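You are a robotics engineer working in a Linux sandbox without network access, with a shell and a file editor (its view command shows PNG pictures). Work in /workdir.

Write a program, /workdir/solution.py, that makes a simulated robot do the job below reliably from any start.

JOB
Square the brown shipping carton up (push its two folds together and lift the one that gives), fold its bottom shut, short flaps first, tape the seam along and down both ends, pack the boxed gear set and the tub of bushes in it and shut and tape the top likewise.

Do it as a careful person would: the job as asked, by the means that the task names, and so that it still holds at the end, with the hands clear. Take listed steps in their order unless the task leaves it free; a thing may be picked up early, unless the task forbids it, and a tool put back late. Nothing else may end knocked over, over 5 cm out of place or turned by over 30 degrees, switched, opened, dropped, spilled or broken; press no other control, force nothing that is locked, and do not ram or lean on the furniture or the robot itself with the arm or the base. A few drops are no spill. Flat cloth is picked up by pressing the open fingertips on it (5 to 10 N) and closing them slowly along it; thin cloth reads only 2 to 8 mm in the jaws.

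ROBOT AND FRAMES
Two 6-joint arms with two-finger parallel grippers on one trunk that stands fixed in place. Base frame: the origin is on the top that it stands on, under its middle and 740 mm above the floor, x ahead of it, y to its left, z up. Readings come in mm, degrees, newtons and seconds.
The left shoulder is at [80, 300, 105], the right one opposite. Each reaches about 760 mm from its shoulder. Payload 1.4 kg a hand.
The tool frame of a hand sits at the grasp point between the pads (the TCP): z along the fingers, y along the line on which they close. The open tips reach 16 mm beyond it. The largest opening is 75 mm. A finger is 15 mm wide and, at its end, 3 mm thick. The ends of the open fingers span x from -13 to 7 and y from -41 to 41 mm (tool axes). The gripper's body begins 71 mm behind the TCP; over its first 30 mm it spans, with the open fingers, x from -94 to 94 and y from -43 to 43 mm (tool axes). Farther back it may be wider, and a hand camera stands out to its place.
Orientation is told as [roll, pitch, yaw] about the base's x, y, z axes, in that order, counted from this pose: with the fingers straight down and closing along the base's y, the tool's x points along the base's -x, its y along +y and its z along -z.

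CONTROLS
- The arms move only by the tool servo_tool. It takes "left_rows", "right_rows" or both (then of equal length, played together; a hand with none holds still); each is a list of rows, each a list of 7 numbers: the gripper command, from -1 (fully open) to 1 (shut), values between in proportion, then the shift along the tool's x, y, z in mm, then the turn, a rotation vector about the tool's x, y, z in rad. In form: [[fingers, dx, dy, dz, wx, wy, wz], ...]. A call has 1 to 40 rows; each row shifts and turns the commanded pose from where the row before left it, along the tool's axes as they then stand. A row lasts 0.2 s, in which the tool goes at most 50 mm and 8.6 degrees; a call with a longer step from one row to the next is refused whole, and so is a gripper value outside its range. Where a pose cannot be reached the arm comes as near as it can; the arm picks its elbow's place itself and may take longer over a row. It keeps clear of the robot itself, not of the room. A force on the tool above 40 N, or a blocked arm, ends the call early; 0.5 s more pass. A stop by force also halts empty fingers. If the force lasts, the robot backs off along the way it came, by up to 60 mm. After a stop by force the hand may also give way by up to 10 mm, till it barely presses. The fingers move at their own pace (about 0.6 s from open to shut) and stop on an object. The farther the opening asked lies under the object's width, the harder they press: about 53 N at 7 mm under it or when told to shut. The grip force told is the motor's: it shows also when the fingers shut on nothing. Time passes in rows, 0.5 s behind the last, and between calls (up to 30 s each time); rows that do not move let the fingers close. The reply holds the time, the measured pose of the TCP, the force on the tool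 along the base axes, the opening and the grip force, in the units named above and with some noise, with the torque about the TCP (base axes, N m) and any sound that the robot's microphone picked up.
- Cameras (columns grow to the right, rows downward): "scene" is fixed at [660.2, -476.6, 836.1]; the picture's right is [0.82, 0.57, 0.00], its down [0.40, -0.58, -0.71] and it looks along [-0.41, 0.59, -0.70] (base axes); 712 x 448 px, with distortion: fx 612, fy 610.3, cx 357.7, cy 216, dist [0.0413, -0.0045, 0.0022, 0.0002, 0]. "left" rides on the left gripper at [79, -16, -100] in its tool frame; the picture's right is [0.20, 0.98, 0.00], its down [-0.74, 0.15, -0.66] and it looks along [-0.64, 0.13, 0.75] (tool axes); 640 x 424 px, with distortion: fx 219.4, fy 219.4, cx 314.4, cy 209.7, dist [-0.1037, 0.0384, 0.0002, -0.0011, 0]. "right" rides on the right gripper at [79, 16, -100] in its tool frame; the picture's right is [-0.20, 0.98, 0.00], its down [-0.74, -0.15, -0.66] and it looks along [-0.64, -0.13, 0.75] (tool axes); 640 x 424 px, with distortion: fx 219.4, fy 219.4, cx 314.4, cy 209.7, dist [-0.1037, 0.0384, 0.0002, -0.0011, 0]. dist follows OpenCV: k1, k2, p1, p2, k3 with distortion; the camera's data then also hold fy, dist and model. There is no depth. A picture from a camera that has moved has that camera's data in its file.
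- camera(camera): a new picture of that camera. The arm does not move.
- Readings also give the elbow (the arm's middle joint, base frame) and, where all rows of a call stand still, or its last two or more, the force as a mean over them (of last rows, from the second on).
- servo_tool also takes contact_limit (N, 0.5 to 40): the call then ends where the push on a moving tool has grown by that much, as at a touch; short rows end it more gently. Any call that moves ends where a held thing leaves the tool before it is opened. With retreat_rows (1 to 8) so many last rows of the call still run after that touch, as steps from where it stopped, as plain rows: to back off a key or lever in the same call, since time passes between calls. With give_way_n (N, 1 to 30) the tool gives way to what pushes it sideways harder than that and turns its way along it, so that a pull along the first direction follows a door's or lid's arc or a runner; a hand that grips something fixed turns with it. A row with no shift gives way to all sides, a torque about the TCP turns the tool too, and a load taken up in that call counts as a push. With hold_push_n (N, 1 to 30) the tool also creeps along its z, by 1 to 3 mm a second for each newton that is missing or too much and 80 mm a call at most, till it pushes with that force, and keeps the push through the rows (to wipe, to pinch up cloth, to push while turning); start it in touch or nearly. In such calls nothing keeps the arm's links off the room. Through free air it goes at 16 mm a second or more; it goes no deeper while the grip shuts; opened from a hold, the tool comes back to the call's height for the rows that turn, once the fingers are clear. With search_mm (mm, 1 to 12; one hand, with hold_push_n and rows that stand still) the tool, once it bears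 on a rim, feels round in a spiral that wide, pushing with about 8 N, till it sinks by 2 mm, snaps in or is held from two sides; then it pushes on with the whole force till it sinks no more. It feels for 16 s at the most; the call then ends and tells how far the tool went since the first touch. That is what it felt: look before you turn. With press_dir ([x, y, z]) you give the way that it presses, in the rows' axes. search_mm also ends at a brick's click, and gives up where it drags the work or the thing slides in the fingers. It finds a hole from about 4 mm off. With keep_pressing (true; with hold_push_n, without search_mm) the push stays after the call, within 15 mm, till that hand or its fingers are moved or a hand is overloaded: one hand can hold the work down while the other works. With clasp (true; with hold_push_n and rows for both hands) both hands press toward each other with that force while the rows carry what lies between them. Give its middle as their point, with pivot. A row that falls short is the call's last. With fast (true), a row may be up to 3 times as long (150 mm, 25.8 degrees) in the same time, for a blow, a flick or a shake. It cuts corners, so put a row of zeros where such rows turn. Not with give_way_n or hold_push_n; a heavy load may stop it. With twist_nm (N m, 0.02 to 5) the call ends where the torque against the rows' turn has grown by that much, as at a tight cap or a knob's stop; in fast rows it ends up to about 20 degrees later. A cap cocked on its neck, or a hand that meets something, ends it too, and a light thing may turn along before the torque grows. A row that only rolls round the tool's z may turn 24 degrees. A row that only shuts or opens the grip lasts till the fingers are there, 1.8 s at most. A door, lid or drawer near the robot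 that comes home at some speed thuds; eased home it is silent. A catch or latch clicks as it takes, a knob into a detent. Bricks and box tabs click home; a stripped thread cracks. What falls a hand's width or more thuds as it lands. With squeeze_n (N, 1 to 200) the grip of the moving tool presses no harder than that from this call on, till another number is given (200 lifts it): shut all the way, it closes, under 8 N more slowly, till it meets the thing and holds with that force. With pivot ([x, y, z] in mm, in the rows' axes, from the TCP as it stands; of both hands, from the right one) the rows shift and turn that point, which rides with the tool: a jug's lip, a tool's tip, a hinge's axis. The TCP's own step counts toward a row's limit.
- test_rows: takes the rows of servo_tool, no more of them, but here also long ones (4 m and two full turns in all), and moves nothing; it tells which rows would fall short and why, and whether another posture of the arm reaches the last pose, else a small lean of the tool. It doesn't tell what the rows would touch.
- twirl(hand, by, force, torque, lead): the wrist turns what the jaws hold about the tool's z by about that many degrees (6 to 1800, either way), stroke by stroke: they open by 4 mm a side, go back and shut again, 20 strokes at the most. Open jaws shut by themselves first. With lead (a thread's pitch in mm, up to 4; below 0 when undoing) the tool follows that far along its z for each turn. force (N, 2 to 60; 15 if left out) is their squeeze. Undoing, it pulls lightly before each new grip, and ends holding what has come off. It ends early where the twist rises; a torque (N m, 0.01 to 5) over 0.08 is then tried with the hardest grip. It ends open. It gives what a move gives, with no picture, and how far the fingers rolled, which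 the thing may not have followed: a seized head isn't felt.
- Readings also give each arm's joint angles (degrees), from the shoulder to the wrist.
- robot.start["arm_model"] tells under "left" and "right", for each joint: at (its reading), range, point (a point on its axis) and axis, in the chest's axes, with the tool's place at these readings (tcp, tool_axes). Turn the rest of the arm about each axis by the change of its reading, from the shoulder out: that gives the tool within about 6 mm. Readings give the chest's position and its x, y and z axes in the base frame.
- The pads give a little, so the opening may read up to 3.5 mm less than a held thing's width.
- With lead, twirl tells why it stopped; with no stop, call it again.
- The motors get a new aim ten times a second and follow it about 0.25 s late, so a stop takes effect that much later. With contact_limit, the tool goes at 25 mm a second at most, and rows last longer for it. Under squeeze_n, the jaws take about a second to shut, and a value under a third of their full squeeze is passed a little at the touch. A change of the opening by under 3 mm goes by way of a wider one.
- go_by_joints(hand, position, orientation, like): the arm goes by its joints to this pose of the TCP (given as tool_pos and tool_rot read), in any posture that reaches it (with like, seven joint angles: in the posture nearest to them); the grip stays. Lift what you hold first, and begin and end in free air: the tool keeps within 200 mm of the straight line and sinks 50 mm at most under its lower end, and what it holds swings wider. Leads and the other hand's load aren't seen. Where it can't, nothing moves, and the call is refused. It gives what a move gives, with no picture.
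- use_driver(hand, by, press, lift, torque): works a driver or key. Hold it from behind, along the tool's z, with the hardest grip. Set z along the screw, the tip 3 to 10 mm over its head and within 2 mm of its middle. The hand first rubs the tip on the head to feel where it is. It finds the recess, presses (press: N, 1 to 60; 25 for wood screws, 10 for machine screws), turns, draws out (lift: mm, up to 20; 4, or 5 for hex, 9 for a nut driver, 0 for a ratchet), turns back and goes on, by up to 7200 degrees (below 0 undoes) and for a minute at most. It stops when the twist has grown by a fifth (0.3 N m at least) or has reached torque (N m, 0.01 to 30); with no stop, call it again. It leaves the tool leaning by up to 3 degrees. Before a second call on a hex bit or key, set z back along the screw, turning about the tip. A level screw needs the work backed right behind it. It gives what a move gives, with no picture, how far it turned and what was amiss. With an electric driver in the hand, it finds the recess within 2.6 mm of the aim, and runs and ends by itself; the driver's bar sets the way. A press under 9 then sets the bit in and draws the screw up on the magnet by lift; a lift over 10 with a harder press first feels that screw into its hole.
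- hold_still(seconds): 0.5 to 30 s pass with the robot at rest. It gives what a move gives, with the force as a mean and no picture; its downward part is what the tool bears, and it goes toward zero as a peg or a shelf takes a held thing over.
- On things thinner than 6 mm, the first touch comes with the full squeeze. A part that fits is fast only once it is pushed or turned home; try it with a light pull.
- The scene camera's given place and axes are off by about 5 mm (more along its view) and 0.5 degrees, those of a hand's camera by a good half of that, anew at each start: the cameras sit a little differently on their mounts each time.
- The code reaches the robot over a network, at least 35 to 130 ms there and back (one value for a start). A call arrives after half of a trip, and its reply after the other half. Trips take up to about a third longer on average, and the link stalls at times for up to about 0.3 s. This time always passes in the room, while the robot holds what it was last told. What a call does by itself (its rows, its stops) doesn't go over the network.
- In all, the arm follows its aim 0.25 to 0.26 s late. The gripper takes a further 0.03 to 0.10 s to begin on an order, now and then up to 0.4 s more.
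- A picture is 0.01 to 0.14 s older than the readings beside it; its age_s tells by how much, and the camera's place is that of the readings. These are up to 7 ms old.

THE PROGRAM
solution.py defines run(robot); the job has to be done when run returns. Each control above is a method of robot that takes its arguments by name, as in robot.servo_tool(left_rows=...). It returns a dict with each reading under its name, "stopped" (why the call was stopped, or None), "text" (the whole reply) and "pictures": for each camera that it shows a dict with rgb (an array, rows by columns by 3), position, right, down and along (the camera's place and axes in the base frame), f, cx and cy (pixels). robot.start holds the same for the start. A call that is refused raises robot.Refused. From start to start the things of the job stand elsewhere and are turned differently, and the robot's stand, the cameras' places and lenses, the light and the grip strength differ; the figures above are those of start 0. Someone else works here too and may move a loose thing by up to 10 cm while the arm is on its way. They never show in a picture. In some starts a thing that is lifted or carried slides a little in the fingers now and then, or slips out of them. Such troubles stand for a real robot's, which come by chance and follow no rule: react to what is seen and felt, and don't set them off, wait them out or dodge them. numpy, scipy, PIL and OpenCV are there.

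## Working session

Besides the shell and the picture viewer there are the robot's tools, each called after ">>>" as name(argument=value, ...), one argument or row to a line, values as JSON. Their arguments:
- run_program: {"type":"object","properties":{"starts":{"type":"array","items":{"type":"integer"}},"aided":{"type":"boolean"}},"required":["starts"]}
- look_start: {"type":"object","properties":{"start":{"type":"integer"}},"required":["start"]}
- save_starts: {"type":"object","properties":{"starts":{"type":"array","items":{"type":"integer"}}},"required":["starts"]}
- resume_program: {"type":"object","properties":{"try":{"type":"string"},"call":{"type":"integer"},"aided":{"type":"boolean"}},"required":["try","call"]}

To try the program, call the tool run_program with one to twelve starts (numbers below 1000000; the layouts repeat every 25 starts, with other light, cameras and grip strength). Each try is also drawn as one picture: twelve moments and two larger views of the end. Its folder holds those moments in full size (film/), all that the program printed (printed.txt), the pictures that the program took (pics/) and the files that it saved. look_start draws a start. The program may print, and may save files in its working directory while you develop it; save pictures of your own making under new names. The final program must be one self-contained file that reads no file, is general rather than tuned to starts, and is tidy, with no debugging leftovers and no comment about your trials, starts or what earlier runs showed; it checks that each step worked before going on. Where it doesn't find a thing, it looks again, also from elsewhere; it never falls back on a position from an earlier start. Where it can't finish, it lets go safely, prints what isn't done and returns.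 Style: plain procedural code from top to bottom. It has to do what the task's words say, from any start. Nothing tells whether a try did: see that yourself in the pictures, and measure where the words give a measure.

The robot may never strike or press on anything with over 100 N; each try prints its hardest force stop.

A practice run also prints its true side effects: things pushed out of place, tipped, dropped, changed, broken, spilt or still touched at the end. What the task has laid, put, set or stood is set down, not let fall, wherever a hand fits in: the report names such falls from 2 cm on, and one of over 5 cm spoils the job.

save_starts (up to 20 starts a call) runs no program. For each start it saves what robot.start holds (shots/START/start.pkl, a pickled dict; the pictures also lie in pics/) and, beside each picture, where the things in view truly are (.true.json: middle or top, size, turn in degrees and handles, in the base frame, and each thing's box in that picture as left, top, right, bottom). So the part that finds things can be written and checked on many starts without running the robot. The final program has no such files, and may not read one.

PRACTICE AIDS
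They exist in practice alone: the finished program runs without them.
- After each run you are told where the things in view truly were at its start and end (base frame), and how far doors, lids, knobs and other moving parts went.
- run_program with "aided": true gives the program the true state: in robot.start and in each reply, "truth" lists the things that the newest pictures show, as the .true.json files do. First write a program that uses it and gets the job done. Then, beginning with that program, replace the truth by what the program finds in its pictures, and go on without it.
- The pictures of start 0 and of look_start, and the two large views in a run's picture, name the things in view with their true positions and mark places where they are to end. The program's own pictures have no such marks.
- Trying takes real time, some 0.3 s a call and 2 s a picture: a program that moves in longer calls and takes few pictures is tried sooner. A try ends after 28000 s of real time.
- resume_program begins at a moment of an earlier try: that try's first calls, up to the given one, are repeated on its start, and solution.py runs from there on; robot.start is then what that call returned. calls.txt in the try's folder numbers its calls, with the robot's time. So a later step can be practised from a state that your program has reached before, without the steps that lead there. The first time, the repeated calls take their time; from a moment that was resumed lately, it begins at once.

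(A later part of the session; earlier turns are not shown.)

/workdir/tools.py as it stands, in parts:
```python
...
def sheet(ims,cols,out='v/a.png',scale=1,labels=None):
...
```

```bash
cd /workdir && cat src/j_fold.py src/k_tape.py src/m_pack.py
```

```text
# ---------------------------------------------------------------- folding flaps

def bent(box, pair, angle):
    flaps = box["flaps"].copy()
    flaps[list(pair)] = angle
    return carton(box["T"], box["angle"], flaps)


def plan_folds(pair, end, reach, choices, fade, hands=HANDS, along=0.0):
    """For each hand, a function that gives its pose and its push at an angle of its flap."""
    box = S["box"]
    angles = np.linspace(0, end, 4)
    shapes = [carton_blocks(bent(box, pair, a)) for a in angles]

    def pressing(hand, k, choice, angle, off=0.0):
        skew, tilt, roll = choice
        F, inward = flap_frame(box, k, angle), flap_frame(box, k, 0)[:3, 1]
        azimuth = atan2(inward[1], inward[0]) + SIDE[hand] * skew * (1 - fade * angle / end)
        R = lean(azimuth, max(tilt - 0.22 * max(angle - 20, 0), 28), -SIDE[hand] * roll)
        push = np.interp(angle, [0, 45, 90], [0, 200 / reach, 260 / reach]) * F[:3, 1]
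        return touching(at(F, [0, -CARD - off, reach]) + along * seam_frame(box)[:3, 0], R, F[:3, 1]), push

    plans, busy = {}, OTHER[hands[0]]
    mates = None if busy in hands else [body(busy, S["aim"][busy])[0]] * len(angles)
    for h in hands:
        k = facing_walls(box, [k % 4 for k in pair])[h] + pair[0] // 4 * 4
        best = easiest(h, choices, lambda c: [pressing(h, k, c, a)[0] for a in angles], shapes, mates=mates, enough=24)
        plans[h] = partial(pressing, h, k, best)
        mates = [body(h, true_ik(h, plans[h](a)[0])[0], 0.0)[0] for a in angles]
    return plans


def meet_flaps(plans):
    use_fingertips({h: 0.0 for h in plans})
    for h, plan in plans.items():
        travel(h, plan(0, 20)[0], margin=14)
    settle(*plans, within=3.0)
    straight({h: plan(0)[0] for h, plan in plans.items()}, 8)


def bend_flaps(plans, start, end):
    """Push the flaps from one angle to another; False if one of them does not give."""
    angles = np.linspace(start, end, int((end - start) / 5) + 1)[1:]
    through({h: [plan(a)[0] for a in angles] for h, plan in plans.items()},
            {h: [plan(a)[1] for a in angles] for h, plan in plans.items()})
    lags = [(at(aim(h), TIP) - tip(h)) @ unit(plan(end)[1]) for h, plan in plans.items()]
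    say('bend', end, np.round(lags)); tell()  #D
    return abs(sum(lags)) < 10 + 4 * len(lags)


def leave_flaps(plans, start, rest):
    angles = np.linspace(start, rest, int((start - rest) / 10) + 2)
    through({h: [plan(a)[0] for a in angles] + [plan(rest, off)[0] for off in (12, 25)] for h, plan in plans.items()},
            {h: [f * S["push"][h][:3] for f in np.r_[np.linspace(1, 0, len(angles)), 0, 0]] for h in plans})


def fold_short(pair, end):
    """Fold both short flaps in, far past level and long enough for the creases to set."""
    plans = plan_folds(pair, end, 52, leans((0, 15, -15, 30, 45, -30), (60, 52, 45), (180, 150, -150)), 0.65)
    meet_flaps(plans)
    bend_flaps(plans, 0, end)
    wait(15)
    tell()  #D
    leave_flaps(plans, end, 72)
    note_carton(bent(S["box"], pair, end - 48))


def trap_short_flaps():
    """Hold both short flaps down with the left hand while the right hand turns its long flap over them."""
    box = S["box"]
    seam, k = seam_frame(box), facing_walls(box, (2, 3))["right"] + 4
    R = lean(yaw_of(seam) - 90, 20, 180)

    def pinching(tilt, angle, back=0.0):
        T = seam @ frame([-84, -(WIDE + CARD) / 2, FLAP - 14], lean(0, tilt, 180)) @ frame(-back * EZ)
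        return flap_frame(box, k, angle) @ inv(flap_frame(box, k, 0)) @ T

    tilt = easiest("right", (55, 62, 48, 70), lambda t: [pinching(t, 0, 50), pinching(t, 0), pinching(t, 45)], [None] * 3)
    use_fingertips({"left": 75.0, "right": 45.0})
    travel("right", pinching(tilt, 0, 55), margin=12)
    settle("right", within=2.5)
    straight({"right": pinching(tilt, 0)}, 9)
    travel("left", reaching("left", tip_at(at(seam, [0, 20, 95]), R)), margin=12)
    straight({"left": tip_at(at(seam, [0, 18, 32]), R)}, 10)
    settle("left")
    straight({"left": tip_at(at(seam, [0, 18, -9]), R)}, 5, {"left": -2 * EZ})
    jaws({"right": 6.5})
    tell()  #D
    through({"right": [pinching(tilt, a) for a in np.linspace(3, 45, 13)]})
    tell(); show('right'); snap('scene')  #D
    straight({"left": reaching("left", tip_at(at(seam, [15, 30, 100]), R))}, 12, {"left": NO_PUSH})
    note_carton(bent(bent(box, (4, 5), 88), [k], 38))


def fold_long(pair):
    """Fold both long flaps over the short ones."""
    choices = leans((0, 15, 30, 45, 60, -15), (60, 52, 68), (60, 90, 30, 180, 135))
    if pair[0] < 4:
        plans = plan_folds(pair, 92, 54, choices, 0.0)
        meet_flaps(plans)
        if not bend_flaps(plans, 0, 40):
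            leave_flaps(plans, 30, 0)
            return False
        bend_flaps(plans, 40, 92)
    else:
        # The goods keep the short flaps from being overbent, so they stand in the long flaps' way.
        trap_short_flaps()
        plans = plan_folds(pair, 92, 56, choices, 0.0, ["left"], 45)
        meet_flaps(plans)
        bend_flaps(plans, 0, 92)
        straight({"left": aim("left")}, pushes={"left": -9 * EZ})
        snap('scene')  #D
        jaws({"right": 30.0})
        straight({"right": aim("right") @ frame(-55 * EZ)}, 10)
        tell()  #D
        k = facing_walls(S["box"], (2, 3))["right"] + 4
        note_carton(bent(bent(S["box"], pair, 90), [k], 15))
        right = plan_folds(pair, 92, 56, choices, 0.0, ["right"], 20)
        meet_flaps(right)
        bend_flaps(right, 0, 92)
        plans.update(right)
    wait(15)
    tell()  #D
    leave_flaps(plans, 92, 40)
    note_carton(bent(bent(S["box"], pair, 48), [k - 2 for k in pair], 90))
    return True


# ---------------------------------------------------------------- taping

GUN_WEIGHT, GUN_MIDDLE = 4.5, np.array([15.0, -3.0, 29.0])
END = LONG / 2 + CARD
TAIL = 46.0  # how far the roller goes down each end
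PRESS, HOLD = 6.3, 13.0  # newtons on the roller, and under the hand that holds the carton
NO_PUSH = np.zeros(3)


def seam_frame(box):
    """A frame on the shut side that is up, with x along the seam and away from the robot."""
    T = box["T"]
    yaw = wrap(2 * yaw_of(T)) / 2
    return spot(T[0, 3], T[1, 3], yaw, T[2, 3] + HIGH / 2 + CARD)


def in_hand(hand, grip):
    """Note that the hand holds the gun; grip is the tool's pose in the gun's frame."""
    S["grip"] = grip
    S["held"][hand] = np.column_stack([at(inv(grip), GUN_BALLS[:, :3]), GUN_BALLS[:, 3]])
    S["load"][hand] = (GUN_WEIGHT, at(inv(grip), GUN_MIDDLE))
    S["tip"][hand] = at(inv(grip), ROLLER)


def note_gun(G):
    S["gun"] = G
    S["things"]["gun"] = [block(G, [-154, -30, 0], [-20, -4, 48]), block(G, [-30, -63, 0], [154, 63, 58])]


def take_gun(hand, grip):
    G = S["gun"]
    jaws({hand: 64.0}, squeeze_n=200)
    S["tip"][hand] = np.zeros(3)
    travel(hand, shifted(G @ grip, 80 * EZ))
    settle(hand)
    straight({hand: G @ grip}, 12)
    settle(hand)
    jaws({hand: 0.0})
    del S["things"]["gun"]
    in_hand(hand, grip)
    straight({hand: shifted(G @ grip, 80 * EZ)}, 10)


def lay_gun(hand, G):
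    T = G @ S["grip"]
    travel(hand, shifted(T, 70 * EZ), margin=25, pace=0.6)
    settle(hand, within=3.0)
    straight({hand: shifted(T, 10 * EZ)}, 10)
    straight({hand: shifted(T, -2 * EZ)}, 3)
    S["tip"][hand] = S["load"][hand][1]
    straight({hand: T}, 3, {hand: -GUN_WEIGHT * EZ}, least=4)
    jaws({hand: 64.0})
    S["held"][hand], S["load"][hand], S["push"][hand] = np.zeros((0, 4)), (0.0, np.zeros(3)), np.zeros(6)
    S["tip"][hand] = np.zeros(3)
    straight({hand: shifted(T, 80 * EZ)}, 12)
    note_gun(G)


def rolling(seam, along, up, forward):
    """The tool's pose with the roller's axle at a place of the seam's frame and the gun leaning forward."""
    R = ry(forward) @ np.column_stack([-EZ, -EX, EY])
    return seam @ frame([along, 0, up], R) @ frame(-ROLLER) @ S["grip"]


def holding(seam, along, up, skew, tilt):
    """The right hand with a fingertip on either side of the seam."""
    return touching(at(seam, [along, 0, up]), lean(yaw_of(seam) + skew, tilt, 180), -EZ)


def hold_flaps():
    """Press both long flaps flat with the open fingers of the right hand, near the seam's far end."""
    seam = seam_frame(S["box"])
    use_fingertips({"right": 75.0})

    def path(c):
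        return [holding(seam, 58, 65, 30, c[0] + 6), holding(seam, 60, 6, 35, c[0]), holding(seam, 65, -2, c[1], c[0])]

    poses = path(easiest("right", [(t, s) for s in (48, 42) for t in (35, 42, 50)], path, [None] * 3, 75.0))
    travel("right", poses[0], margin=10)
    settle("right", within=2.5)
    straight({"right": poses[1]}, 8, {"right": -2 * EZ})
    straight({"right": poses[2]}, 5, {"right": -9 * EZ})


def bring_gun():
    """Hang the gun before the carton's near end, by way of the air over the carton."""
    seam = seam_frame(S["box"])
    travel("left", rolling(seam, -40, 105, 12), margin=25, pace=0.7)
    straight({"left": rolling(seam, -END - ROLLER_RADIUS - 28, 100, 8)}, 14)
    straight({"left": rolling(seam, -END - ROLLER_RADIUS - 24, -TAIL, 7)}, 16)


def tape_seam():
    """Roll one strip up the near end, along the seam and down the far end, and cut it."""
    seam, r = seam_frame(S["box"]), ROLLER_RADIUS
    ahead = seam[:3, 0]

    def roll(along, up, forward, push, step=4.0, least=1, hold=None):
        goals, pushes = {"left": rolling(seam, along, up, forward)}, {"left": push}
        if hold is not None:
            goals["right"], pushes["right"] = aim("right"), hold
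        S["heard"] = ""
        straight(goals, step, pushes, least)
        say('roll', along, up, forward, at(inv(seam), tip("left")).round(0), felt_push("left"), S["heard"])  #D
        return S["heard"]

    straight({"left": rolling(seam, -END - r - 16, -TAIL, 5)}, 6)
    settle("left", within=2.5)
    snap('scene'); gun(); tell()  #D
    roll(-END - r, -TAIL, 5, 0.7 * ahead)
    roll(-END - r, -TAIL, 5, PRESS * ahead, least=4, hold=-HOLD * EZ - 2.5 * ahead)
    near = at(inv(seam), tip("left"))[0] + r - 2
    roll(near - r, -3, 5, PRESS * ahead, 5)
    tell()  #D
    roll(near - r, 3, 5, ahead, least=3, hold=-9 * EZ)
    roll(near - r, r + 11, 5, 0.4 * ahead)
    for ahead_by in (13, 18, 23, 28):
        roll(near + ahead_by, r + 7, 5, NO_PUSH)
        if at(inv(seam), tip("left"))[0] > near + 8:
            break
    roll(near + ahead_by, r, 5, 0.4 * ahead - PRESS * EZ, least=5)
    straight({"right": aim("right") @ frame([0, 0, -35])}, 8, {"right": NO_PUSH})
    travel("right", HOME, margin=14)
    tell()  #D
    roll(0, r, 25, -PRESS * EZ, 5)
    roll(60, r, 40, -PRESS * EZ, 5)
    mates = [np.vstack(body("left", S["aim"]["left"]))] * 2
    choice = easiest("right", [(s, t) for s in (45, 30, 60) for t in (35, 45, 25)],
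                     lambda c: [holding(seam, -55, up, *c) for up in (25, 0)], [None] * 2, 75.0, mates)
    travel("right", holding(seam, -55, 25, *choice), margin=14)
    straight({"right": holding(seam, -55, -2, *choice)}, 6)
    roll(60, r, 42, -PRESS * EZ, least=3, hold=-HOLD * EZ)
    roll(END - 15, r, 48, -PRESS * EZ, 5)
    roll(END + 1, r, 48, -PRESS * EZ, 3)
    roll(END + r, r - 2, 50, -EZ, least=3)
    roll(END + r + 6, -8, 52, NO_PUSH)
    roll(END + r, -8, 52, -0.7 * ahead - 0.3 * EZ)
    roll(END + r, -8, 52, -PRESS * ahead - 0.3 * EZ, least=4, hold=-HOLD * EZ + 2.5 * ahead)
    roll(END + r, -TAIL, 52, -PRESS * ahead)
    snap('scene'); tell()  #D
    for forward in (42, 35, 28, 20):
        if "snap" in roll(END + r, -TAIL, forward, -PRESS * ahead, 6):
            break
    roll(END + r + 8, -TAIL, forward, NO_PUSH, least=4, hold=-6 * EZ)
    roll(END + r + 25, -TAIL + 20, 45, NO_PUSH, 8)
    straight({"right": aim("right") @ frame([0, 0, -35])}, 8, {"right": NO_PUSH})


# ---------------------------------------------------------------- the goods

GOODS = {"gear set": (104.0, 54.0, 36.0), "tub": (55.0, 55.0, 38.0)}
FLOOR = 2 * CARD


def note_good(name, T):
    length, width, height = GOODS[name]
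    S[name], S["things"][name] = T, [block(T, [-length / 2, -width / 2, 0], [length / 2, width / 2, height])]


def good_grip(offset, tilt):
    return frame([offset, 0, 28], lean(0, tilt, 180))


def empty(hand):
    S["held"][hand], S["load"][hand] = np.zeros((0, 4)), (0.0, np.zeros(3))
    S["tip"][hand], S["push"][hand] = np.zeros(3), np.zeros(6)


def pick(hand, name, offset, tilts):
    """Grip one of the goods from above and lift it; gives the tool's pose in its frame."""
    empty(hand)
    jaws({hand: 75.0}, squeeze_n=200)
    spins = (0, 180) if name == "gear set" else range(0, 360, 20)

    def path(c):
        T = S[name] @ frame(R=rz(c[0])) @ good_grip(offset, c[1])
        return [shifted(T, 60 * EZ), T]

    shape = S["things"].pop(name)
    choice = easiest(hand, [(s, t) for t in tilts for s in spins], path, [None] * 2, 75.0, enough=30)
    S["things"][name] = shape
    travel(hand, path(choice)[0], margin=14)
    settle(hand)
    straight({hand: path(choice)[1]}, 10)
    jaws({hand: 0.0}, squeeze_n=35)
    grip, reach = good_grip(offset, choice[1]), GOODS[name][0] / 2 - 27
    del S["things"][name]
    S["held"][hand] = np.column_stack([at(inv(grip), [[x, 0, 24] for x in (-reach, 0, reach)]), [33] * 3])
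    straight({hand: path(choice)[0]}, 10)
    show(hand); say(felt_torques(hand))  #D
    return grip


def reaching(hand, T):
    """The pose, leaned away from the shoulder as far as the wrist needs to bend and to clear the carton."""
    axis, middle = unit(np.cross(T[:3, 3] - foot(hand), EZ)), T[:3, 3] + 50 * EZ
    for angle in np.radians(np.arange(0, 46, 2)):
        P = frame(middle, turn(axis * angle)) @ frame(-middle) @ T
        q, spare = true_ik(hand, P)
        if spare > 5 and block_gaps(body(hand, q)[0][HAND_BALLS:FIXED], S["things"]["carton"]).min() > 0:
            break
    return P


def put(hand, name, grip, x, y):
    """Set down on the table what the hand holds."""
    def path(yaw):
        T = spot(x, y, yaw) @ grip
        return [shifted(T, 60 * EZ), T]

    yaw = easiest(hand, range(0, 360, 20), path, [None] * 2, 75.0, enough=60)
    above, T = path(yaw)
    travel(hand, above, margin=18, pace=0.7)
    straight({hand: shifted(T, 6 * EZ)}, 9)
    straight({hand: shifted(T, -4 * EZ)}, 3)
    jaws({hand: 75.0})
    empty(hand)
    straight({hand: above}, 14)
    note_good(name, spot(x, y, yaw))


def pack(hand, name, end):
    """Set one of the goods down at one end of the open carton."""
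    seam = seam_frame(S["box"])
    floor = spot(seam[0, 3], seam[1, 3], yaw_of(seam) + end, FLOOR)

    def inside(x, z):
        return reaching(hand, floor @ frame([x, 0, z]) @ good_grip(0, 38))

    pick(hand, name, 28 if name == "gear set" else 0, (38,))
    way = [(48, 205), (52, 153), (62, 135), (62, 85), (54, 50)]
    travel(hand, inside(*way[0]), margin=20, pace=0.7)
    settle(hand, within=2.5)
    snap('scene', hand)  #D
    for point in way[1:]:
        straight({hand: inside(*point)}, 9)
        show(hand, joints(hand))  #D
    straight({hand: inside(54, 5)}, 7)
    straight({hand: inside(54, -3)}, 3)
    show(hand); snap('scene', hand); tell()  #D
    jaws({hand: 70.0})
    empty(hand)
    for point in way[::-1]:
        straight({hand: inside(*point)}, 14)
    snap('scene', hand); tell()  #D
```

```bash
cd /workdir && cat src/x_dev.py e.py b.sh o.sh p.py lib.py tools.py
```

```text
import pickle, time, copy, sys, traceback
np.set_printoptions(suppress=True,linewidth=220,precision=1)
LOG=[]; OUT=open('out.txt','w')
def say(*a): print(*a,file=OUT); OUT.flush()
class Counted:
    def __init__(s,robot,n=0): s.r=robot; s.n=n; s.start=robot.start; s.Refused=robot.Refused; s.truth=robot.start.get('truth')
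    def __getattr__(s,name):
        def f(**k):
            r=getattr(s.r,name)(**k); s.n+=1; s.truth=r.get('truth',s.truth)
            extra=[l for l in r['text'].split('\n') if not l.startswith(('t:','left_','right_','chest','left joints','right joints','stops so'))]
            extra=[l for l in extra if not ('rip' in l or 'snap' in l)]
            if extra and name!='camera': say('  !',s.n,str(extra)[:400])
            return r
        return f
def mark(name):
    pickle.dump((S['robot'].n,{k:v for k,v in S.items() if k not in('robot',)}),open(f'state_{name}.pkl','wb')); say('MARK',name,'call',S['robot'].n,'t',S['now']['t'])
def restore(robot,path):
    n,st=pickle.load(open(path,'rb')); S.update(st); S['robot']=Counted(robot,n)
def snap(*cams,tag=''):
    for c in cams:
        r=S['robot'].camera(camera=c); p=dict(r['pictures'][c])
        LOG.append(dict(cam=c,tag=tag,pic=p,now={k:v for k,v in S['now'].items() if k not in('pictures','text','truth')},truth=r.get('truth'),told=dict(S['told'])))
    return p
def dump(): pickle.dump(LOG,open('log.pkl','wb'))
def truth(): return {t['name'].replace('brown shipping carton','c'):t for t in S['robot'].truth}
def tell(tag=''):
    T=truth(); s=''
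    for n in sorted(T):
        t=T[n]
        if 'now' in t and (abs(t['now'])>1 and 'back wall' not in n): s+=' '+''.join(w[0] for w in n.split()[1:])+'=%.1f'%t['now']
        elif n=='c' or (n=='red tape gun' and t['centre'][2]>32): s+=f" {n[:3]}{[int(x) for x in t['centre']]} y{t.get('yaw')} t{t.get('tilt')}"
    say('   T',tag,s)
def show(h,tag=''):
    n=S['now']; tip=frame(S['tip'][h]); A=aim(h)@tip; T=tool(h)@tip
    extra=[l for l in n['text'].split('\n') if not l.startswith(('t:','left_','right_','chest','left joints','right joints','stops so'))]
    say(tag,S['robot'].n,n['t'],h[0],'aim',A[:3,3].round(0),'d',(T-A)[:3,3].round(1),'push',felt_push(h).round(1),n[h+'_opening'],extra or '')
def cal9():
    for h in HANDS:
        z=np.load(f'/workdir/v/cal9_{h}.npy').reshape(8,6); S['errors'][h]=z[[0,2,3,4,5,6,7,1]]
LIMIT=500
def watchdog():
    import threading, os, faulthandler
    def bark():
        say('WATCHDOG'); faulthandler.dump_traceback(file=OUT); OUT.flush()
        try: dump()
        finally: os._exit(3)
    t=threading.Timer(LIMIT,bark); t.daemon=True; t.start(); return t
def run(robot):
    dog=watchdog(); t0=time.time()
    try: trial(robot)
    except Exception: say(''.join(l[:150]+'\n' for l in traceback.format_exc().split('\n') if '^^' not in l)[-900:])
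    dump(); dog.cancel(); say('real',round(time.time()-t0))
_send=send
def send(told,**k):
    ok=_send(told,**k)
    if not ok and not S.get('lenient'): raise Trouble('stopped '+S['now']['text'].split('\n')[-1])
    return ok
def ang():
    T=truth(); return [T[n]['now'] for n in ('c left wall','c right wall') if n in T][0]

WALLS=['left','right','front','back']
def true_box(T=None):
    T=T or truth(); names=[f'c {w} wall' for w in WALLS]+[f'c {w} {e} flap' for e in ('bottom','top') for w in WALLS]; names[2]='c'
    old=S.setdefault('tb',dict(a=2.,f=np.zeros(8)))
    for n in names[:2]:
        if n in T: old['a']=T[n]['now']
    if names[3] in T: old['a']=180-T[names[3]]['now']
    for k in range(8):
        if names[4+k] in T: old['f'][k]=T[names[4+k]]['now']
    B=carton_blocks(carton(np.eye(4),old['a'],old['f'])); I=[i for i,n in enumerate(names) if n in T]
    P=np.array([B[i][0][:3,3] for i in I]); Q=np.array([T[names[i]]['centre'] for i in I])
    R=Rotation.align_vectors(Q-Q.mean(0),P-P.mean(0))[0].as_matrix()
    return carton(frame(Q.mean(0)-R@P.mean(0),R),old['a'],old['f'])
def like(b,guess):
    return min([b,spun(b)],key=lambda c:apart(c['T'],guess['T'])[1])
def tell(tag=''):
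    b=true_box(); b=like(b,S['box']) if 'box' in S else b
    e=Rotation.from_matrix(b['T'][:3,:3]).as_euler('xyz',degrees=True)
    say('   T',tag,b['T'][:3,3].round(0),'rpy',e.round(0),'a',round(b['angle'],1),b['flaps'].round(0))
def true_find(guess=None):
    return note_carton(like(true_box(),guess or S['box']))
_through=through
def through(paths,pushes=None,**o):
    n=max(len(p) for p in paths.values()); m=S.get('split')
    if not m or n<=m+2: return _through(paths,pushes,**o)
    for i in range(0,n,m):
        ok=_through({h:p[i:i+m] for h,p in paths.items()},pushes and {h:(p[i:i+m] if np.ndim(p)==2 else p) for h,p in pushes.items()},**o)
        S.get('each',lambda:[show(h,' .') for h in paths])()
        [snap(c) for c in S.get('cams',['scene'])]; tell()
    return ok
def onwalls(pair=(0,1)):
    b=like(true_box(),S['box'])
    say('  on',*[at(inv(wall_frames(b)[k]),tip(h)).round(0) for h,k in facing_walls(b,pair).items()])
def gun(h='left'):
    T=truth(); t=T.get('red tape gun')
    if t:
        G=tool(h)@inv(S['grip']); say('   G centre',at(inv(G),t['centre']).round(0),'handle',at(inv(G),t['handles'][0]).round(0),'torques',(felt_torques(h)*100).round(0))
def others():
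    for n,t in truth().items():
        if not n.startswith(('c','blue','boxed','tub','red tape gun')): say('   O',t)
def true_grip(h='left'):
    t=truth()['red tape gun']; G=tool(h)@inv(S['grip']); c=at(inv(G),t['centre']); d=c-at(inv(G),t['handles'][0])
    R=ry(atan2(-d[2],d[0])); in_hand(h,inv(frame(c-R@[0,0,29],R))@S['grip'])
def trial(robot):
    restore(robot,'/workdir/runs/057_start9/state_short.pkl')
    def look():
        snap('scene'); true_find(); tell()
    look()
    say(fold_long((6,7)))
    for h in HANDS: travel(h,HOME,margin=14)
    look(); mark('long')
    assert S['box']['flaps'][6:].min()>35
    note_gun(spot(184,542,-170)); take_gun('left',GUN_GRIP@frame(R=ry(-4))); bring_gun(); hold_flaps(); look(); true_grip(); mark('gun')
    tape_seam()
    travel('right',HOME,margin=14)
    snap('scene'); mark('taped')
cat src/[a-w]_*.py src/x_dev.py e.py > solution.py
d=$(ls -d runs/* | tail -1); echo $d; cat $d/out.txt
from tools import *
import os
if os.path.exists("v/a.png"): os.remove("v/a.png")
import sys
d=sorted(glob.glob('runs/*'))[-1]; L=pickle.load(open(d+'/log.pkl','rb'))
cols=int(sys.argv[1]); sc=float(sys.argv[2]); I=eval(sys.argv[3]) if len(sys.argv)>3 else range(len(L))
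sheet([L[i]['pic']['rgb'] for i in I],cols,scale=sc,labels=[f"{i} {L[i].get('tag','')}" for i in I])
import glob,pickle,numpy as np
for f in sorted(glob.glob('/workdir/src/[a-w]_*.py')): exec(open(f).read())
np.set_printoptions(suppress=True,precision=1,linewidth=200)
class Fake:
    def __init__(s,k): s.start=pickle.load(open(f'/workdir/shots/{k}/start.pkl','rb'))
TIP=np.array([0,0,15.])
def chk(h,T,w=0,ign=('arm','table')):
    q,sp=ik(h,T); return q.round(0),round(sp),round(room(h,ign,width=w)(q))
begin(Fake(9))
import itertools
def search(h,pts,boxes,azs,tilts,rolls,width=0,top=6,daz=None):
    out=[]
    shapes=[carton_blocks(b) if isinstance(b,dict) else b for b in boxes]
    daz=daz if daz is not None else [0]*len(pts)
    for az,t,r in itertools.product(azs,tilts,rolls):
        worst=None
        for p,sh,d in zip(pts,shapes,daz):
            T=tip_at(p,lean(az+d,t,r))
            if ik(h,T)[1]<0: worst=None;break
            e=ease(h,T,sh,width); worst=e if worst is None else np.minimum(worst,e)
        if worst is not None: out.append((round(worst.min()),az,t,r,worst.round(0)))
    out.sort(key=lambda o:-o[0])
    for o in out[:top]: print('  ',h,*o)
import numpy as np, json, cv2, glob, pickle, os
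from PIL import Image, ImageDraw
def load(path):
    d=json.load(open(path[:-4]+'.json')); d={k:(np.array(v,float) if isinstance(v,list) else v) for k,v in d.items()}
    d['rgb']=np.array(Image.open(path).convert('RGB')); return d
def proj(p,X):
    X=np.asarray(X,float)-p['position']
    z=X@p['along']; x=X@p['right']/z; y=X@p['down']/z
    k1,k2,p1,p2,k3=p['dist']; r2=x*x+y*y; s=1+k1*r2+k2*r2*r2+k3*r2**3
    u=p['f']*(x*s+2*p1*x*y+p2*(r2+2*x*x))+p['cx']; v=p['fy']*(y*s+p1*(r2+2*y*y)+2*p2*x*y)+p['cy']
    return np.stack([np.where(z>1,u,-1e4),v],-1)
def ortho(p,o,ex,ey,w,h,s):
    a,b=np.meshgrid(np.arange(w)/s,np.arange(h)/s)
    X=np.array(o)+a[...,None]*np.array(ex)+b[...,None]*np.array(ey)
    uv=proj(p,X).astype(np.float32)
    return cv2.remap(p['rgb'],uv[...,0],uv[...,1],cv2.INTER_CUBIC)
def sheet(ims,cols,out='v/a.png',scale=1,labels=None):
    ims=[Image.open(i).convert('RGB') if isinstance(i,str) else (Image.fromarray(i) if isinstance(i,np.ndarray) else i) for i in ims]
    ims=[i.resize((int(i.width*scale),int(i.height*scale)),Image.LANCZOS) for i in ims]
    w=max(i.width for i in ims); h=max(i.height for i in ims)
    W=Image.new('RGB',(w*min(cols,len(ims)),h*((len(ims)+cols-1)//cols)))
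    d=ImageDraw.Draw(W)
    for k,i in enumerate(ims):
        W.paste(i,(w*(k%cols),h*(k//cols)))
        if labels: d.text((w*(k%cols)+3,h*(k//cols)+2),str(labels[k]),fill=(255,255,0))
    W.save(out)
```

```bash
cd /workdir && cat t2.py; echo ------; cat t3.py; echo -----; cat src/z_early.txt | head -60; cat v/e_square0.py
```

```text
from tools import *
import sys
exec(open('src/a_base.py').read()); exec(open('src/b_see.py').read())
np.set_printoptions(suppress=True,linewidth=200,precision=2)
def flat_blocks(F):
    B=[]
    for x0,x1,z,hw,tilt in ((-180,30,2,48,0),(30,180,4.3,44,1.8),(-180,-30,8.2,44,1.8),(-30,180,11,48,0)):
        T=F@frame([(x0+x1)/2,0,z],ry(-tilt)); l=(x1-x0)/2
        B.append(block(T,[-l,-hw,-2],[l,hw,2])); B.append(block(T,[-l+3,-hw-75,-2],[l-3,hw+75,2]))
    return B
def mkview(e):
    S['now']=e['now']; v=dict(e['pic']); v['T']=camera_frame(v); v['T0']=v['T'].copy(); v['cam']=e['cam']
    f=cv2.GaussianBlur(v['rgb'].astype(np.float32),(0,0),.7); v['img']=f
    b=[]
    for h in HANDS:
        x=arm_balls(h,joints(h),e['now'][h+'_opening'])
        if h==e['cam']: x=np.delete(x,[29,30,31,28],0); v['q']=joints(h); v['tool']=read_pose(h); v['F']=e['now'][h+'_ft_force']; v['qc']=ik(h,e['cmd'][h])[0]
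        b.append(x)
    v['balls']=np.vstack(b); return v
def outline(v,B,step=8):
    P=[];D=[]
    for T,hf in B:
        for a in range(3):
            n=int(2*hf[a]/step)
            if n<1: continue
            t=((np.arange(n)+.5)/n*2-1)*hf[a]
            for s1 in(-1,1):
                for s2 in (-1,1):
                    p=np.zeros((n,3)); p[:,a]=t; p[:,(a+1)%3]=s1*hf[(a+1)%3]; p[:,(a+2)%3]=s2*hf[(a+2)%3]
                    P.append(at(T,p)); D.append(np.tile(T[:3,a],(n,1)))
    P=np.vstack(P);D=np.vstack(D); o=v['T'][:3,3]
    r=unit(P-o); n=unit(np.cross(r,D))
    a=np.isinf(first_hit(o,r+n*1e-4,B)[0]); b=np.isinf(first_hit(o,r-n*1e-4,B)[0])
    n[b]*=-1
    k=(a!=b)&np.isinf(first_hit(o,r+n*6/v['f'],B)[0])&np.isinf(first_hit(o,unit(P+10*n-o),B)[0])&~behind_balls(o,P,v['balls'],12)
    P=P[k];n=n[k];D=D[k]
    uv=project(v,P); t=unit(project(v,P+D)-uv+1e-9); m=np.column_stack([-t[:,1],t[:,0]]); m*=np.sign(((project(v,P+n)-uv)*m).sum(1))[:,None]
    k=in_picture(v,uv,6)
    return P[k],uv[k],m[k]
def edges(v,B,rng):
    P,uv,m=outline(v,B)
    s=np.arange(-rng-3,rng+3.01,.5)
    pts=uv[:,None]+s[None,:,None]*m[:,None]
    c=sample(v['img'],pts); br=np.log((c[...,0]+10)/(c[...,2]+10))
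    drop=br[:,:-12]-br[:,12:]
    lin=c[...,0]-c[...,2]
    g=lin[:,5:-7]-lin[:,7:-5]
    gb=br[:,5:-7]-br[:,7:-5]
    sc=gb*(drop>.35)*(br[:,:-12]>.25)*(br[:,12:]<0)
    i=sc.argmax(1); ok=sc.max(1)>0.03
    j=np.arange(len(P))
    w=np.maximum(g,0)*(abs(np.arange(g.shape[1])[None]-i[:,None])<=5)+1e-9
    off=(w*s[6:-6]).sum(1)/w.sum(1)
    return P[ok],(uv+off[:,None]*m)[ok],m[ok]
def dT(x): return frame(x[:3],turn(np.radians(x[3:6])))
def free(v,B):
    x=np.zeros(6)
    for rng in (30,24,16,10,5,3,3):
        P,uv,m=edges(v,B,rng)
        r=least_squares(lambda x:np.r_[((project(v,P,v['T0']@dT(x))-uv)*m).sum(1)/(rng/8),x/[15,15,15,4,4,4]*(2 if rng>8 else .3)],x,loss='soft_l1')
        x=r.x; v['T']=v['T0']@dT(x)
    v['E']=(P,uv,m); v['cov']=np.linalg.inv(r.jac.T@r.jac); return x,len(P),np.std(r.fun[:-6])*rng/8
if __name__=='__main__':
    L=pickle.load(open('runs/004_start9/log.pkl','rb'))[:48]
    B=flat_blocks(frame([215,215,0],rz(90)))
    V=[mkview(e) for e in L]; ims=[]
    for h in HANDS:
      for v in V:
        if v['cam']!=h: continue
        x,n,sd=free(v,B)
        E=v['T']@inv(v['T0'])
        print(h[0],v['q'].round(),'tcp',(E@v['tool']-v['tool'])[:3,3].round(1),'rot(tool)',np.degrees(v['tool'][:3,:3].T@turn_vector(E[:3,:3])).round(1),n,round(sd,2),np.sqrt(np.diag(v['cov'])).round(1))
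        im=v['rgb'].copy()
        for u in v['E'][1]: cv2.circle(im,tuple(u.round().astype(int)),1,(0,255,0),-1)
        ims.append(im)
    pickle.dump(V,open('v/V.pkl','wb'))
    sheet(ims[:3]+ims[24:27],3,scale=.8)
------
from t2 import *
L=pickle.load(open(sys.argv[1]+'/log.pkl','rb'))[:48]
B=flat_blocks(frame([215,215,0],rz(90)))
def grav(h,q):
    T,p,a=chain(h,q)
    M=[(1.2,(p[1]+p[2])/2,1),(1.0,(p[2]+p[3])/2,2),(.45,(p[3]+p[4])/2+40*a[4],3),(.35,p[4],4),(.7,at(T,[-40,0,-95]),5)]
    return np.array([sum(np.cross(c-p[j],[0,0,-9.81*m])@a[j] for m,c,l in M if l>=j)/1000 for j in range(6)])
for h in HANDS:
    V=[mkview(e) for e in L if e['cam']==h]
    for v in V: v['g']=grav(h,v['q']); v['M']=inv(fk(h,v['q']))@v['T0']
    def cam(v,x):
        q=v['q']; dq=x[:6]+x[12:18]*v['g']+x[18:24]*np.tanh(v['g']/.03)+x[24:30]*np.tanh((v['qc']-q)*3)+x[30:36]*sin(q-[0,0,100,70,0,0])+x[36:42]*(cos(q-[0,0,100,70,0,0])-1)
        Bs=frame(foot(h))@dT(x[42:48])@frame(-foot(h))
        return Bs@fk(h,q+dq)@v['M']@dT(x[6:12])
    x=np.zeros(48); sig=np.r_[[2,2,2,2,2,5],[3]*3,[.4]*3,[1]*30,[3]*3,[1]*3]
    def solve(x,idx,rng):
        def res(y):
            z=x.copy(); z[idx]=y
            return np.concatenate([((project(v,v['E'][0],cam(v,z))-v['E'][1])*v['E'][2]).sum(1)/(rng/8) for v in V]+[z/sig*3])
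        r=least_squares(res,x[idx],loss='soft_l1'); z=x.copy(); z[idx]=r.x
        return z,np.median(abs(r.fun[:-48]))*1.48*rng/8,r.cost
    base=list(range(12))
    for rng in (30,20,12,8,6):
        for v in V: v['T']=cam(v,x); v['E']=edges(v,B,rng)
        x,sd,c=solve(x,base,rng)
    print(h,x[:12],sd,c)
    for name,ex in (('comp',range(12,18)),('lashg',range(18,24)),('lashm',range(24,30)),('sincos',range(30,42)),('base',range(42,48)),('3',range(12,30)),('all',range(12,48))):
        z,sd,c=solve(x,base+list(ex),6); print(name,round(sd,3),round(c),z[:12],z[list(ex)])
    for rng in (4,3):
        for v in V: v['T']=cam(v,z); v['E']=edges(v,B,rng)
        z,sd,c=solve(z,list(range(48)),3)
    print('final',sd,z.reshape(8,6)); np.save(f'v/cal9_{h}.npy',z); print(np.round(V[0]['M'],4).tolist())
-----
import pickle, time
LOG=[]
def begin(robot):
    S.update(robot=robot, now=robot.start, cmd={}, grip={})
    for h in HANDS:
        S['cmd'][h]=read_pose(h); S['grip'][h]=1-2*robot.start[h+'_opening']/75 if robot.start[h+'_grasp_force']<5 else 1
        S['grip'][h]=float(np.clip(S['grip'][h],-1,1))
def gj(h,T):
    o=Rotation.from_matrix(T[:3,:3]@DOWN).as_euler('xyz',degrees=True)
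    S['now']=S['robot'].go_by_joints(hand=h,position=T[:3,3].tolist(),orientation=o.tolist()); S['cmd'][h]=T
def play(paths,**kw):
    n=max(len(p) for p in paths.values())
    for k in range(0,n,40):
        rows={}
        for h,p in paths.items():
            p=list(p)+[p[-1]]*(n-len(p)); rr=[]
            for T in p[k:k+40]:
                D=inv(S['cmd'][h])@T; S['cmd'][h]=T
                rr.append([S['grip'][h],*D[:3,3].tolist(),*turn_vector(D[:3,:3]).tolist()])
            rows[h+'_rows']=rr
        S['now']=S['robot'].servo_tool(**rows,**kw)
        if S['now']['stopped']:
            print('STOP',S['now']['t'],S['now']['stopped'])
            for h in paths: S['cmd'][h]=read_pose(h)
            return False
    return True
def line(step=30,deg=7,kw={},**goals):
    n=1
    for h,T in goals.items():
        d,a=apart(S['cmd'][h],T); n=max(n,int(np.ceil(d/step)),int(np.ceil(a/deg)))
    return play({h:[between(S['cmd'][h],T,(i+1)/n) for i in range(n)] for h,T in goals.items()},**kw)
def jmove(**goals):
    qs={h:(ik(h,S['cmd'][h])[0], ik(h,T)[0] if np.ndim(T)==2 else np.array(T,float)) for h,T in goals.items()}
    n=1
    while True:
        P={h:[fk(h,a+(b-a)*(i+1)/n) for i in range(n)] for h,(a,b) in qs.items()}
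        st=np.array([apart(a,b) for h,p in P.items() for a,b in zip([S['cmd'][h]]+p,p)]).max(0)
        if st[0]<45 and st[1]<8: break
        n+=1
    return play(P)
def fingers(**w):
    for h,x in w.items(): S['grip'][h]=1-2*x/75
    play({h:[S['cmd'][h]] for h in w})
def snap(*cams):
    for c in cams:
        r=S['robot'].camera(camera=c); p=dict(r['pictures'][c])
        LOG.append(dict(cam=c,pic=p,now={k:v for k,v in S['now'].items() if k not in('pictures','text','truth')},truth=r.get('truth'),cmd=dict(S['cmd'])))
        S['truth']=r.get('truth')
    return p
def dump(): pickle.dump(LOG,open('log.pkl','wb'))
def show(h,tag=''):
    n=S['now']; q=joints(h); qc=ik(h,S['cmd'][h])[0]
    print(tag,n['t'],h[0],'cmd',S['cmd'][h][:3,3].round(0),'d',(read_pose(h)-S['cmd'][h])[:3,3].round(1),'dq',(q-qc).round(1),'F',n[h+'_ft_force'],n[h+'_wrist_torque'],n[h+'_opening'])
np.set_printoptions(suppress=True,linewidth=200)
TIP=np.array([0,0,15.])
def tip(p,R): return frame(p,R)@frame(-TIP)
def trial(robot):
    begin(Counted(robot)); cal9()
    for h in HANDS: anchor(h)
    h='right'
    for name,to in (('tub of bushes',frame([250,-330,18],rz(70)@DOWN)),('boxed gear set',frame([350,-310,18],rz(88)@DOWN))):
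        T=None
        for k in range(2):
            t=truth()[name]; T=frame(t['centre'],rz(88 if 'gear' in name else 70)@DOWN)
            travel(h,frame([0,0,60])@T); snap(h)
        settle(h); straight({h:T},12); jaws({h:0},squeeze_n=25); show(h)
        straight({h:frame([0,0,60])@T}); show(h); say(felt_torques(h)*1000)
        travel(h,frame([0,0,60])@to); straight({h:to},10); show(h); jaws({h:75},squeeze_n=200); straight({h:frame([0,0,60])@to})
    jaws({'left':0,'right':0})
    for h in HANDS: S['tip'][h]=TIP
    R={'left':rx(-15)@DOWN,'right':rx(15)@DOWN}
    travel('left',tip([215,415,40],R['left'])); travel('right',tip([215,15,40],R['right']))
    straight({'left':tip([215,415,3],R['left']),'right':tip([215,15,3],R['right'])},10); settle(*HANDS); show('left'); show('right')
    straight({'left':tip([215,398,3],R['left']),'right':tip([215,32,3],R['right'])},5,{'left':[0,-2,0],'right':[0,2,0]}); show('left'); show('right'); tell()
    straight({'left':tip([230,258,3],R['left']),'right':tip([230,-108,3],R['right'])},10); show('left'); show('right'); snap('scene'); tell()
    straight({'left':tip([230,275,6],R['left']),'right':tip([230,-125,6],R['right'])},5,{'left':[0,0,0],'right':[0,0,0]}); tell()
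    R={'left':rx(-50)@DOWN,'right':rx(55)@DOWN}
    straight({'left':tip([230,275,6],R['left']),'right':tip([230,-125,6],R['right'])}); settle(*HANDS); show('left'); show('right'); snap('scene')
    mark('flat')
    c=truth()['c']['centre']; x,y=c[0],c[1]
    straight({'left':tip([x,y+253,4],R['left']),'right':tip([x,y-107,4],R['right'])},5,{'left':[0,-3,0],'right':[0,3,-1]}); show('left'); show('right'); tell()
    a0=2
    for a in (10,25,45,70,90,105):
        A=np.arange(a0,a+.1,2.5)[1:]; a0=a
        through({'left':[tip([x,y+105+145*cos(b)+4*sin(b),2+145*sin(b)-4*cos(b)],R['left']) for b in A]},{'left':[0,-3*cos(min(a*1.5,90)),0]}); show('left',a); show('right'); snap('scene'); tell()
    straight({'left':frame([0,130,20])@aim('left')},10); snap('scene'); tell()
    S['robot'].hold_still(seconds=5); tell()
```

```bash
cd /workdir && python3 -c "
from tools import *
sheet([glob.glob(f'shots/{k}/pics/*scene.png')[0] for k in range(0,25)],5,scale=0.55,labels=range(25))
"; ls shots/0/pics; cat shots/0/pics/*scene.true.json | head -c 2500
```

```text
000_left.json
000_left.png
000_left.true.json
000_right.json
000_right.png
000_right.true.json
000_scene.json
000_scene.png
000_scene.true.json
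{"time_s": 0.0, "things": [{"name": "brown shipping carton", "centre": [159.0, 55.0, 2.0], "size": [210.0, 96.0, 4.0], "yaw": 87.0, "tilt": 0, "foot_top_z": [0.0, 4.0], "box": [237, 266, 338, 325]}, {"name": "boxed gear set", "centre": [335.0, -72.0, 18.0], "size": [104.0, 54.0, 36.0], "yaw": 81.0, "tilt": 0, "foot_top_z": [0.0, 36.0], "box": [305, 330, 372, 407]}, {"name": "brown shipping carton inside", "top": [202.0, 53.0, 79.0], "size": [198.0, 138.0], "yaw": 87.0}, {"name": "brown shipping carton back bottom flap", "centre": [253.0, 201.0, 11.0], "handles": [[284.0, 233.0, 11.0]], "moves": "turns", "axis": [0.05, 1.0, 0.0], "pivot": [214.0, 203.0, 11.0], "now": 0.0, "shut_open": [90.0, 0.0], "box": [337, 203, 435, 285]}, {"name": "blue plug", "centre": [325.0, -444.0, 7.0], "size": [15.0, 13.0, 37.0], "yaw": -90.0, "tilt": 90, "foot_top_z": [0.0, 13.0]}, {"name": "blue plug", "centre": [325.0, -496.0, 7.0], "size": [15.0, 13.0, 37.0], "yaw": -90.0, "tilt": 90, "foot_top_z": [0.0, 13.0]}, {"name": "brown shipping carton back wall", "centre": [166.0, 205.0, 11.0], "moves": "turns", "axis": [1.0, -0.05, 0.0], "pivot": [171.0, 310.0, 9.0], "now": 178.0, "shut_open": [90.0, 0.0], "box": [295, 182, 403, 266]}, {"name": "blue motor lead", "centre": [201.0, -470.0, 3.0], "corners": [[299.0, -496.0, 7.0], [299.0, -444.0, 7.0], [122.0, -452.0, 2.0], [119.0, -490.0, 2.0]], "top_z": 7.0}, {"name": "brown shipping carton front bottom flap", "centre": [246.0, 51.0, 2.0], "handles": [[274.0, 16.0, 2.0]], "moves": "turns", "axis": [-0.05, -1.0, 0.0], "pivot": [208.0, 53.0, 2.0], "now": 0.0, "shut_open": [90.0, 0.0], "box": [281, 266, 389, 347]}, {"name": "brown shipping carton left bottom flap", "centre": [240.0, 21.0, 8.0], "handles": [[271.0, 44.0, 9.0]], "moves": "turns", "axis":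 [0.05, 1.0, 0.03], "pivot": [202.0, 23.0, 8.0], "now": 0.0, "shut_open": [90.0, 0.0], "box": [279, 266, 368, 344]}, {"name": "brown shipping carton back top flap", "centre": [80.0, 209.0, 11.0], "handles": [[50.0, 210.0, 11.0]], "moves": "turns", "axis": [-0.05, -1.0, 0.0], "pivot": [118.0, 207.0, 11.0], "now": 0.0, "shut_open": [90.0, 0.0], "box": [267, 177, 363, 241]}, {"name": "red tape gun", "centre": [125.0, 496.0, 29.0], "size": [307.0, 125.0, 58.0], "yaw": -158.0, "tilt": 0, "foot_top_z": [0.0, 58.0], "handles": [[206.0, 547.0, 29.0]], "box": [368, 109, 484, 156]}, {"name": "brown shipping carton left wall", "centre": [158.0, 25.0, 8.0], "moves": "turns", "axis": [1.0, -0.05, 0.0],
```

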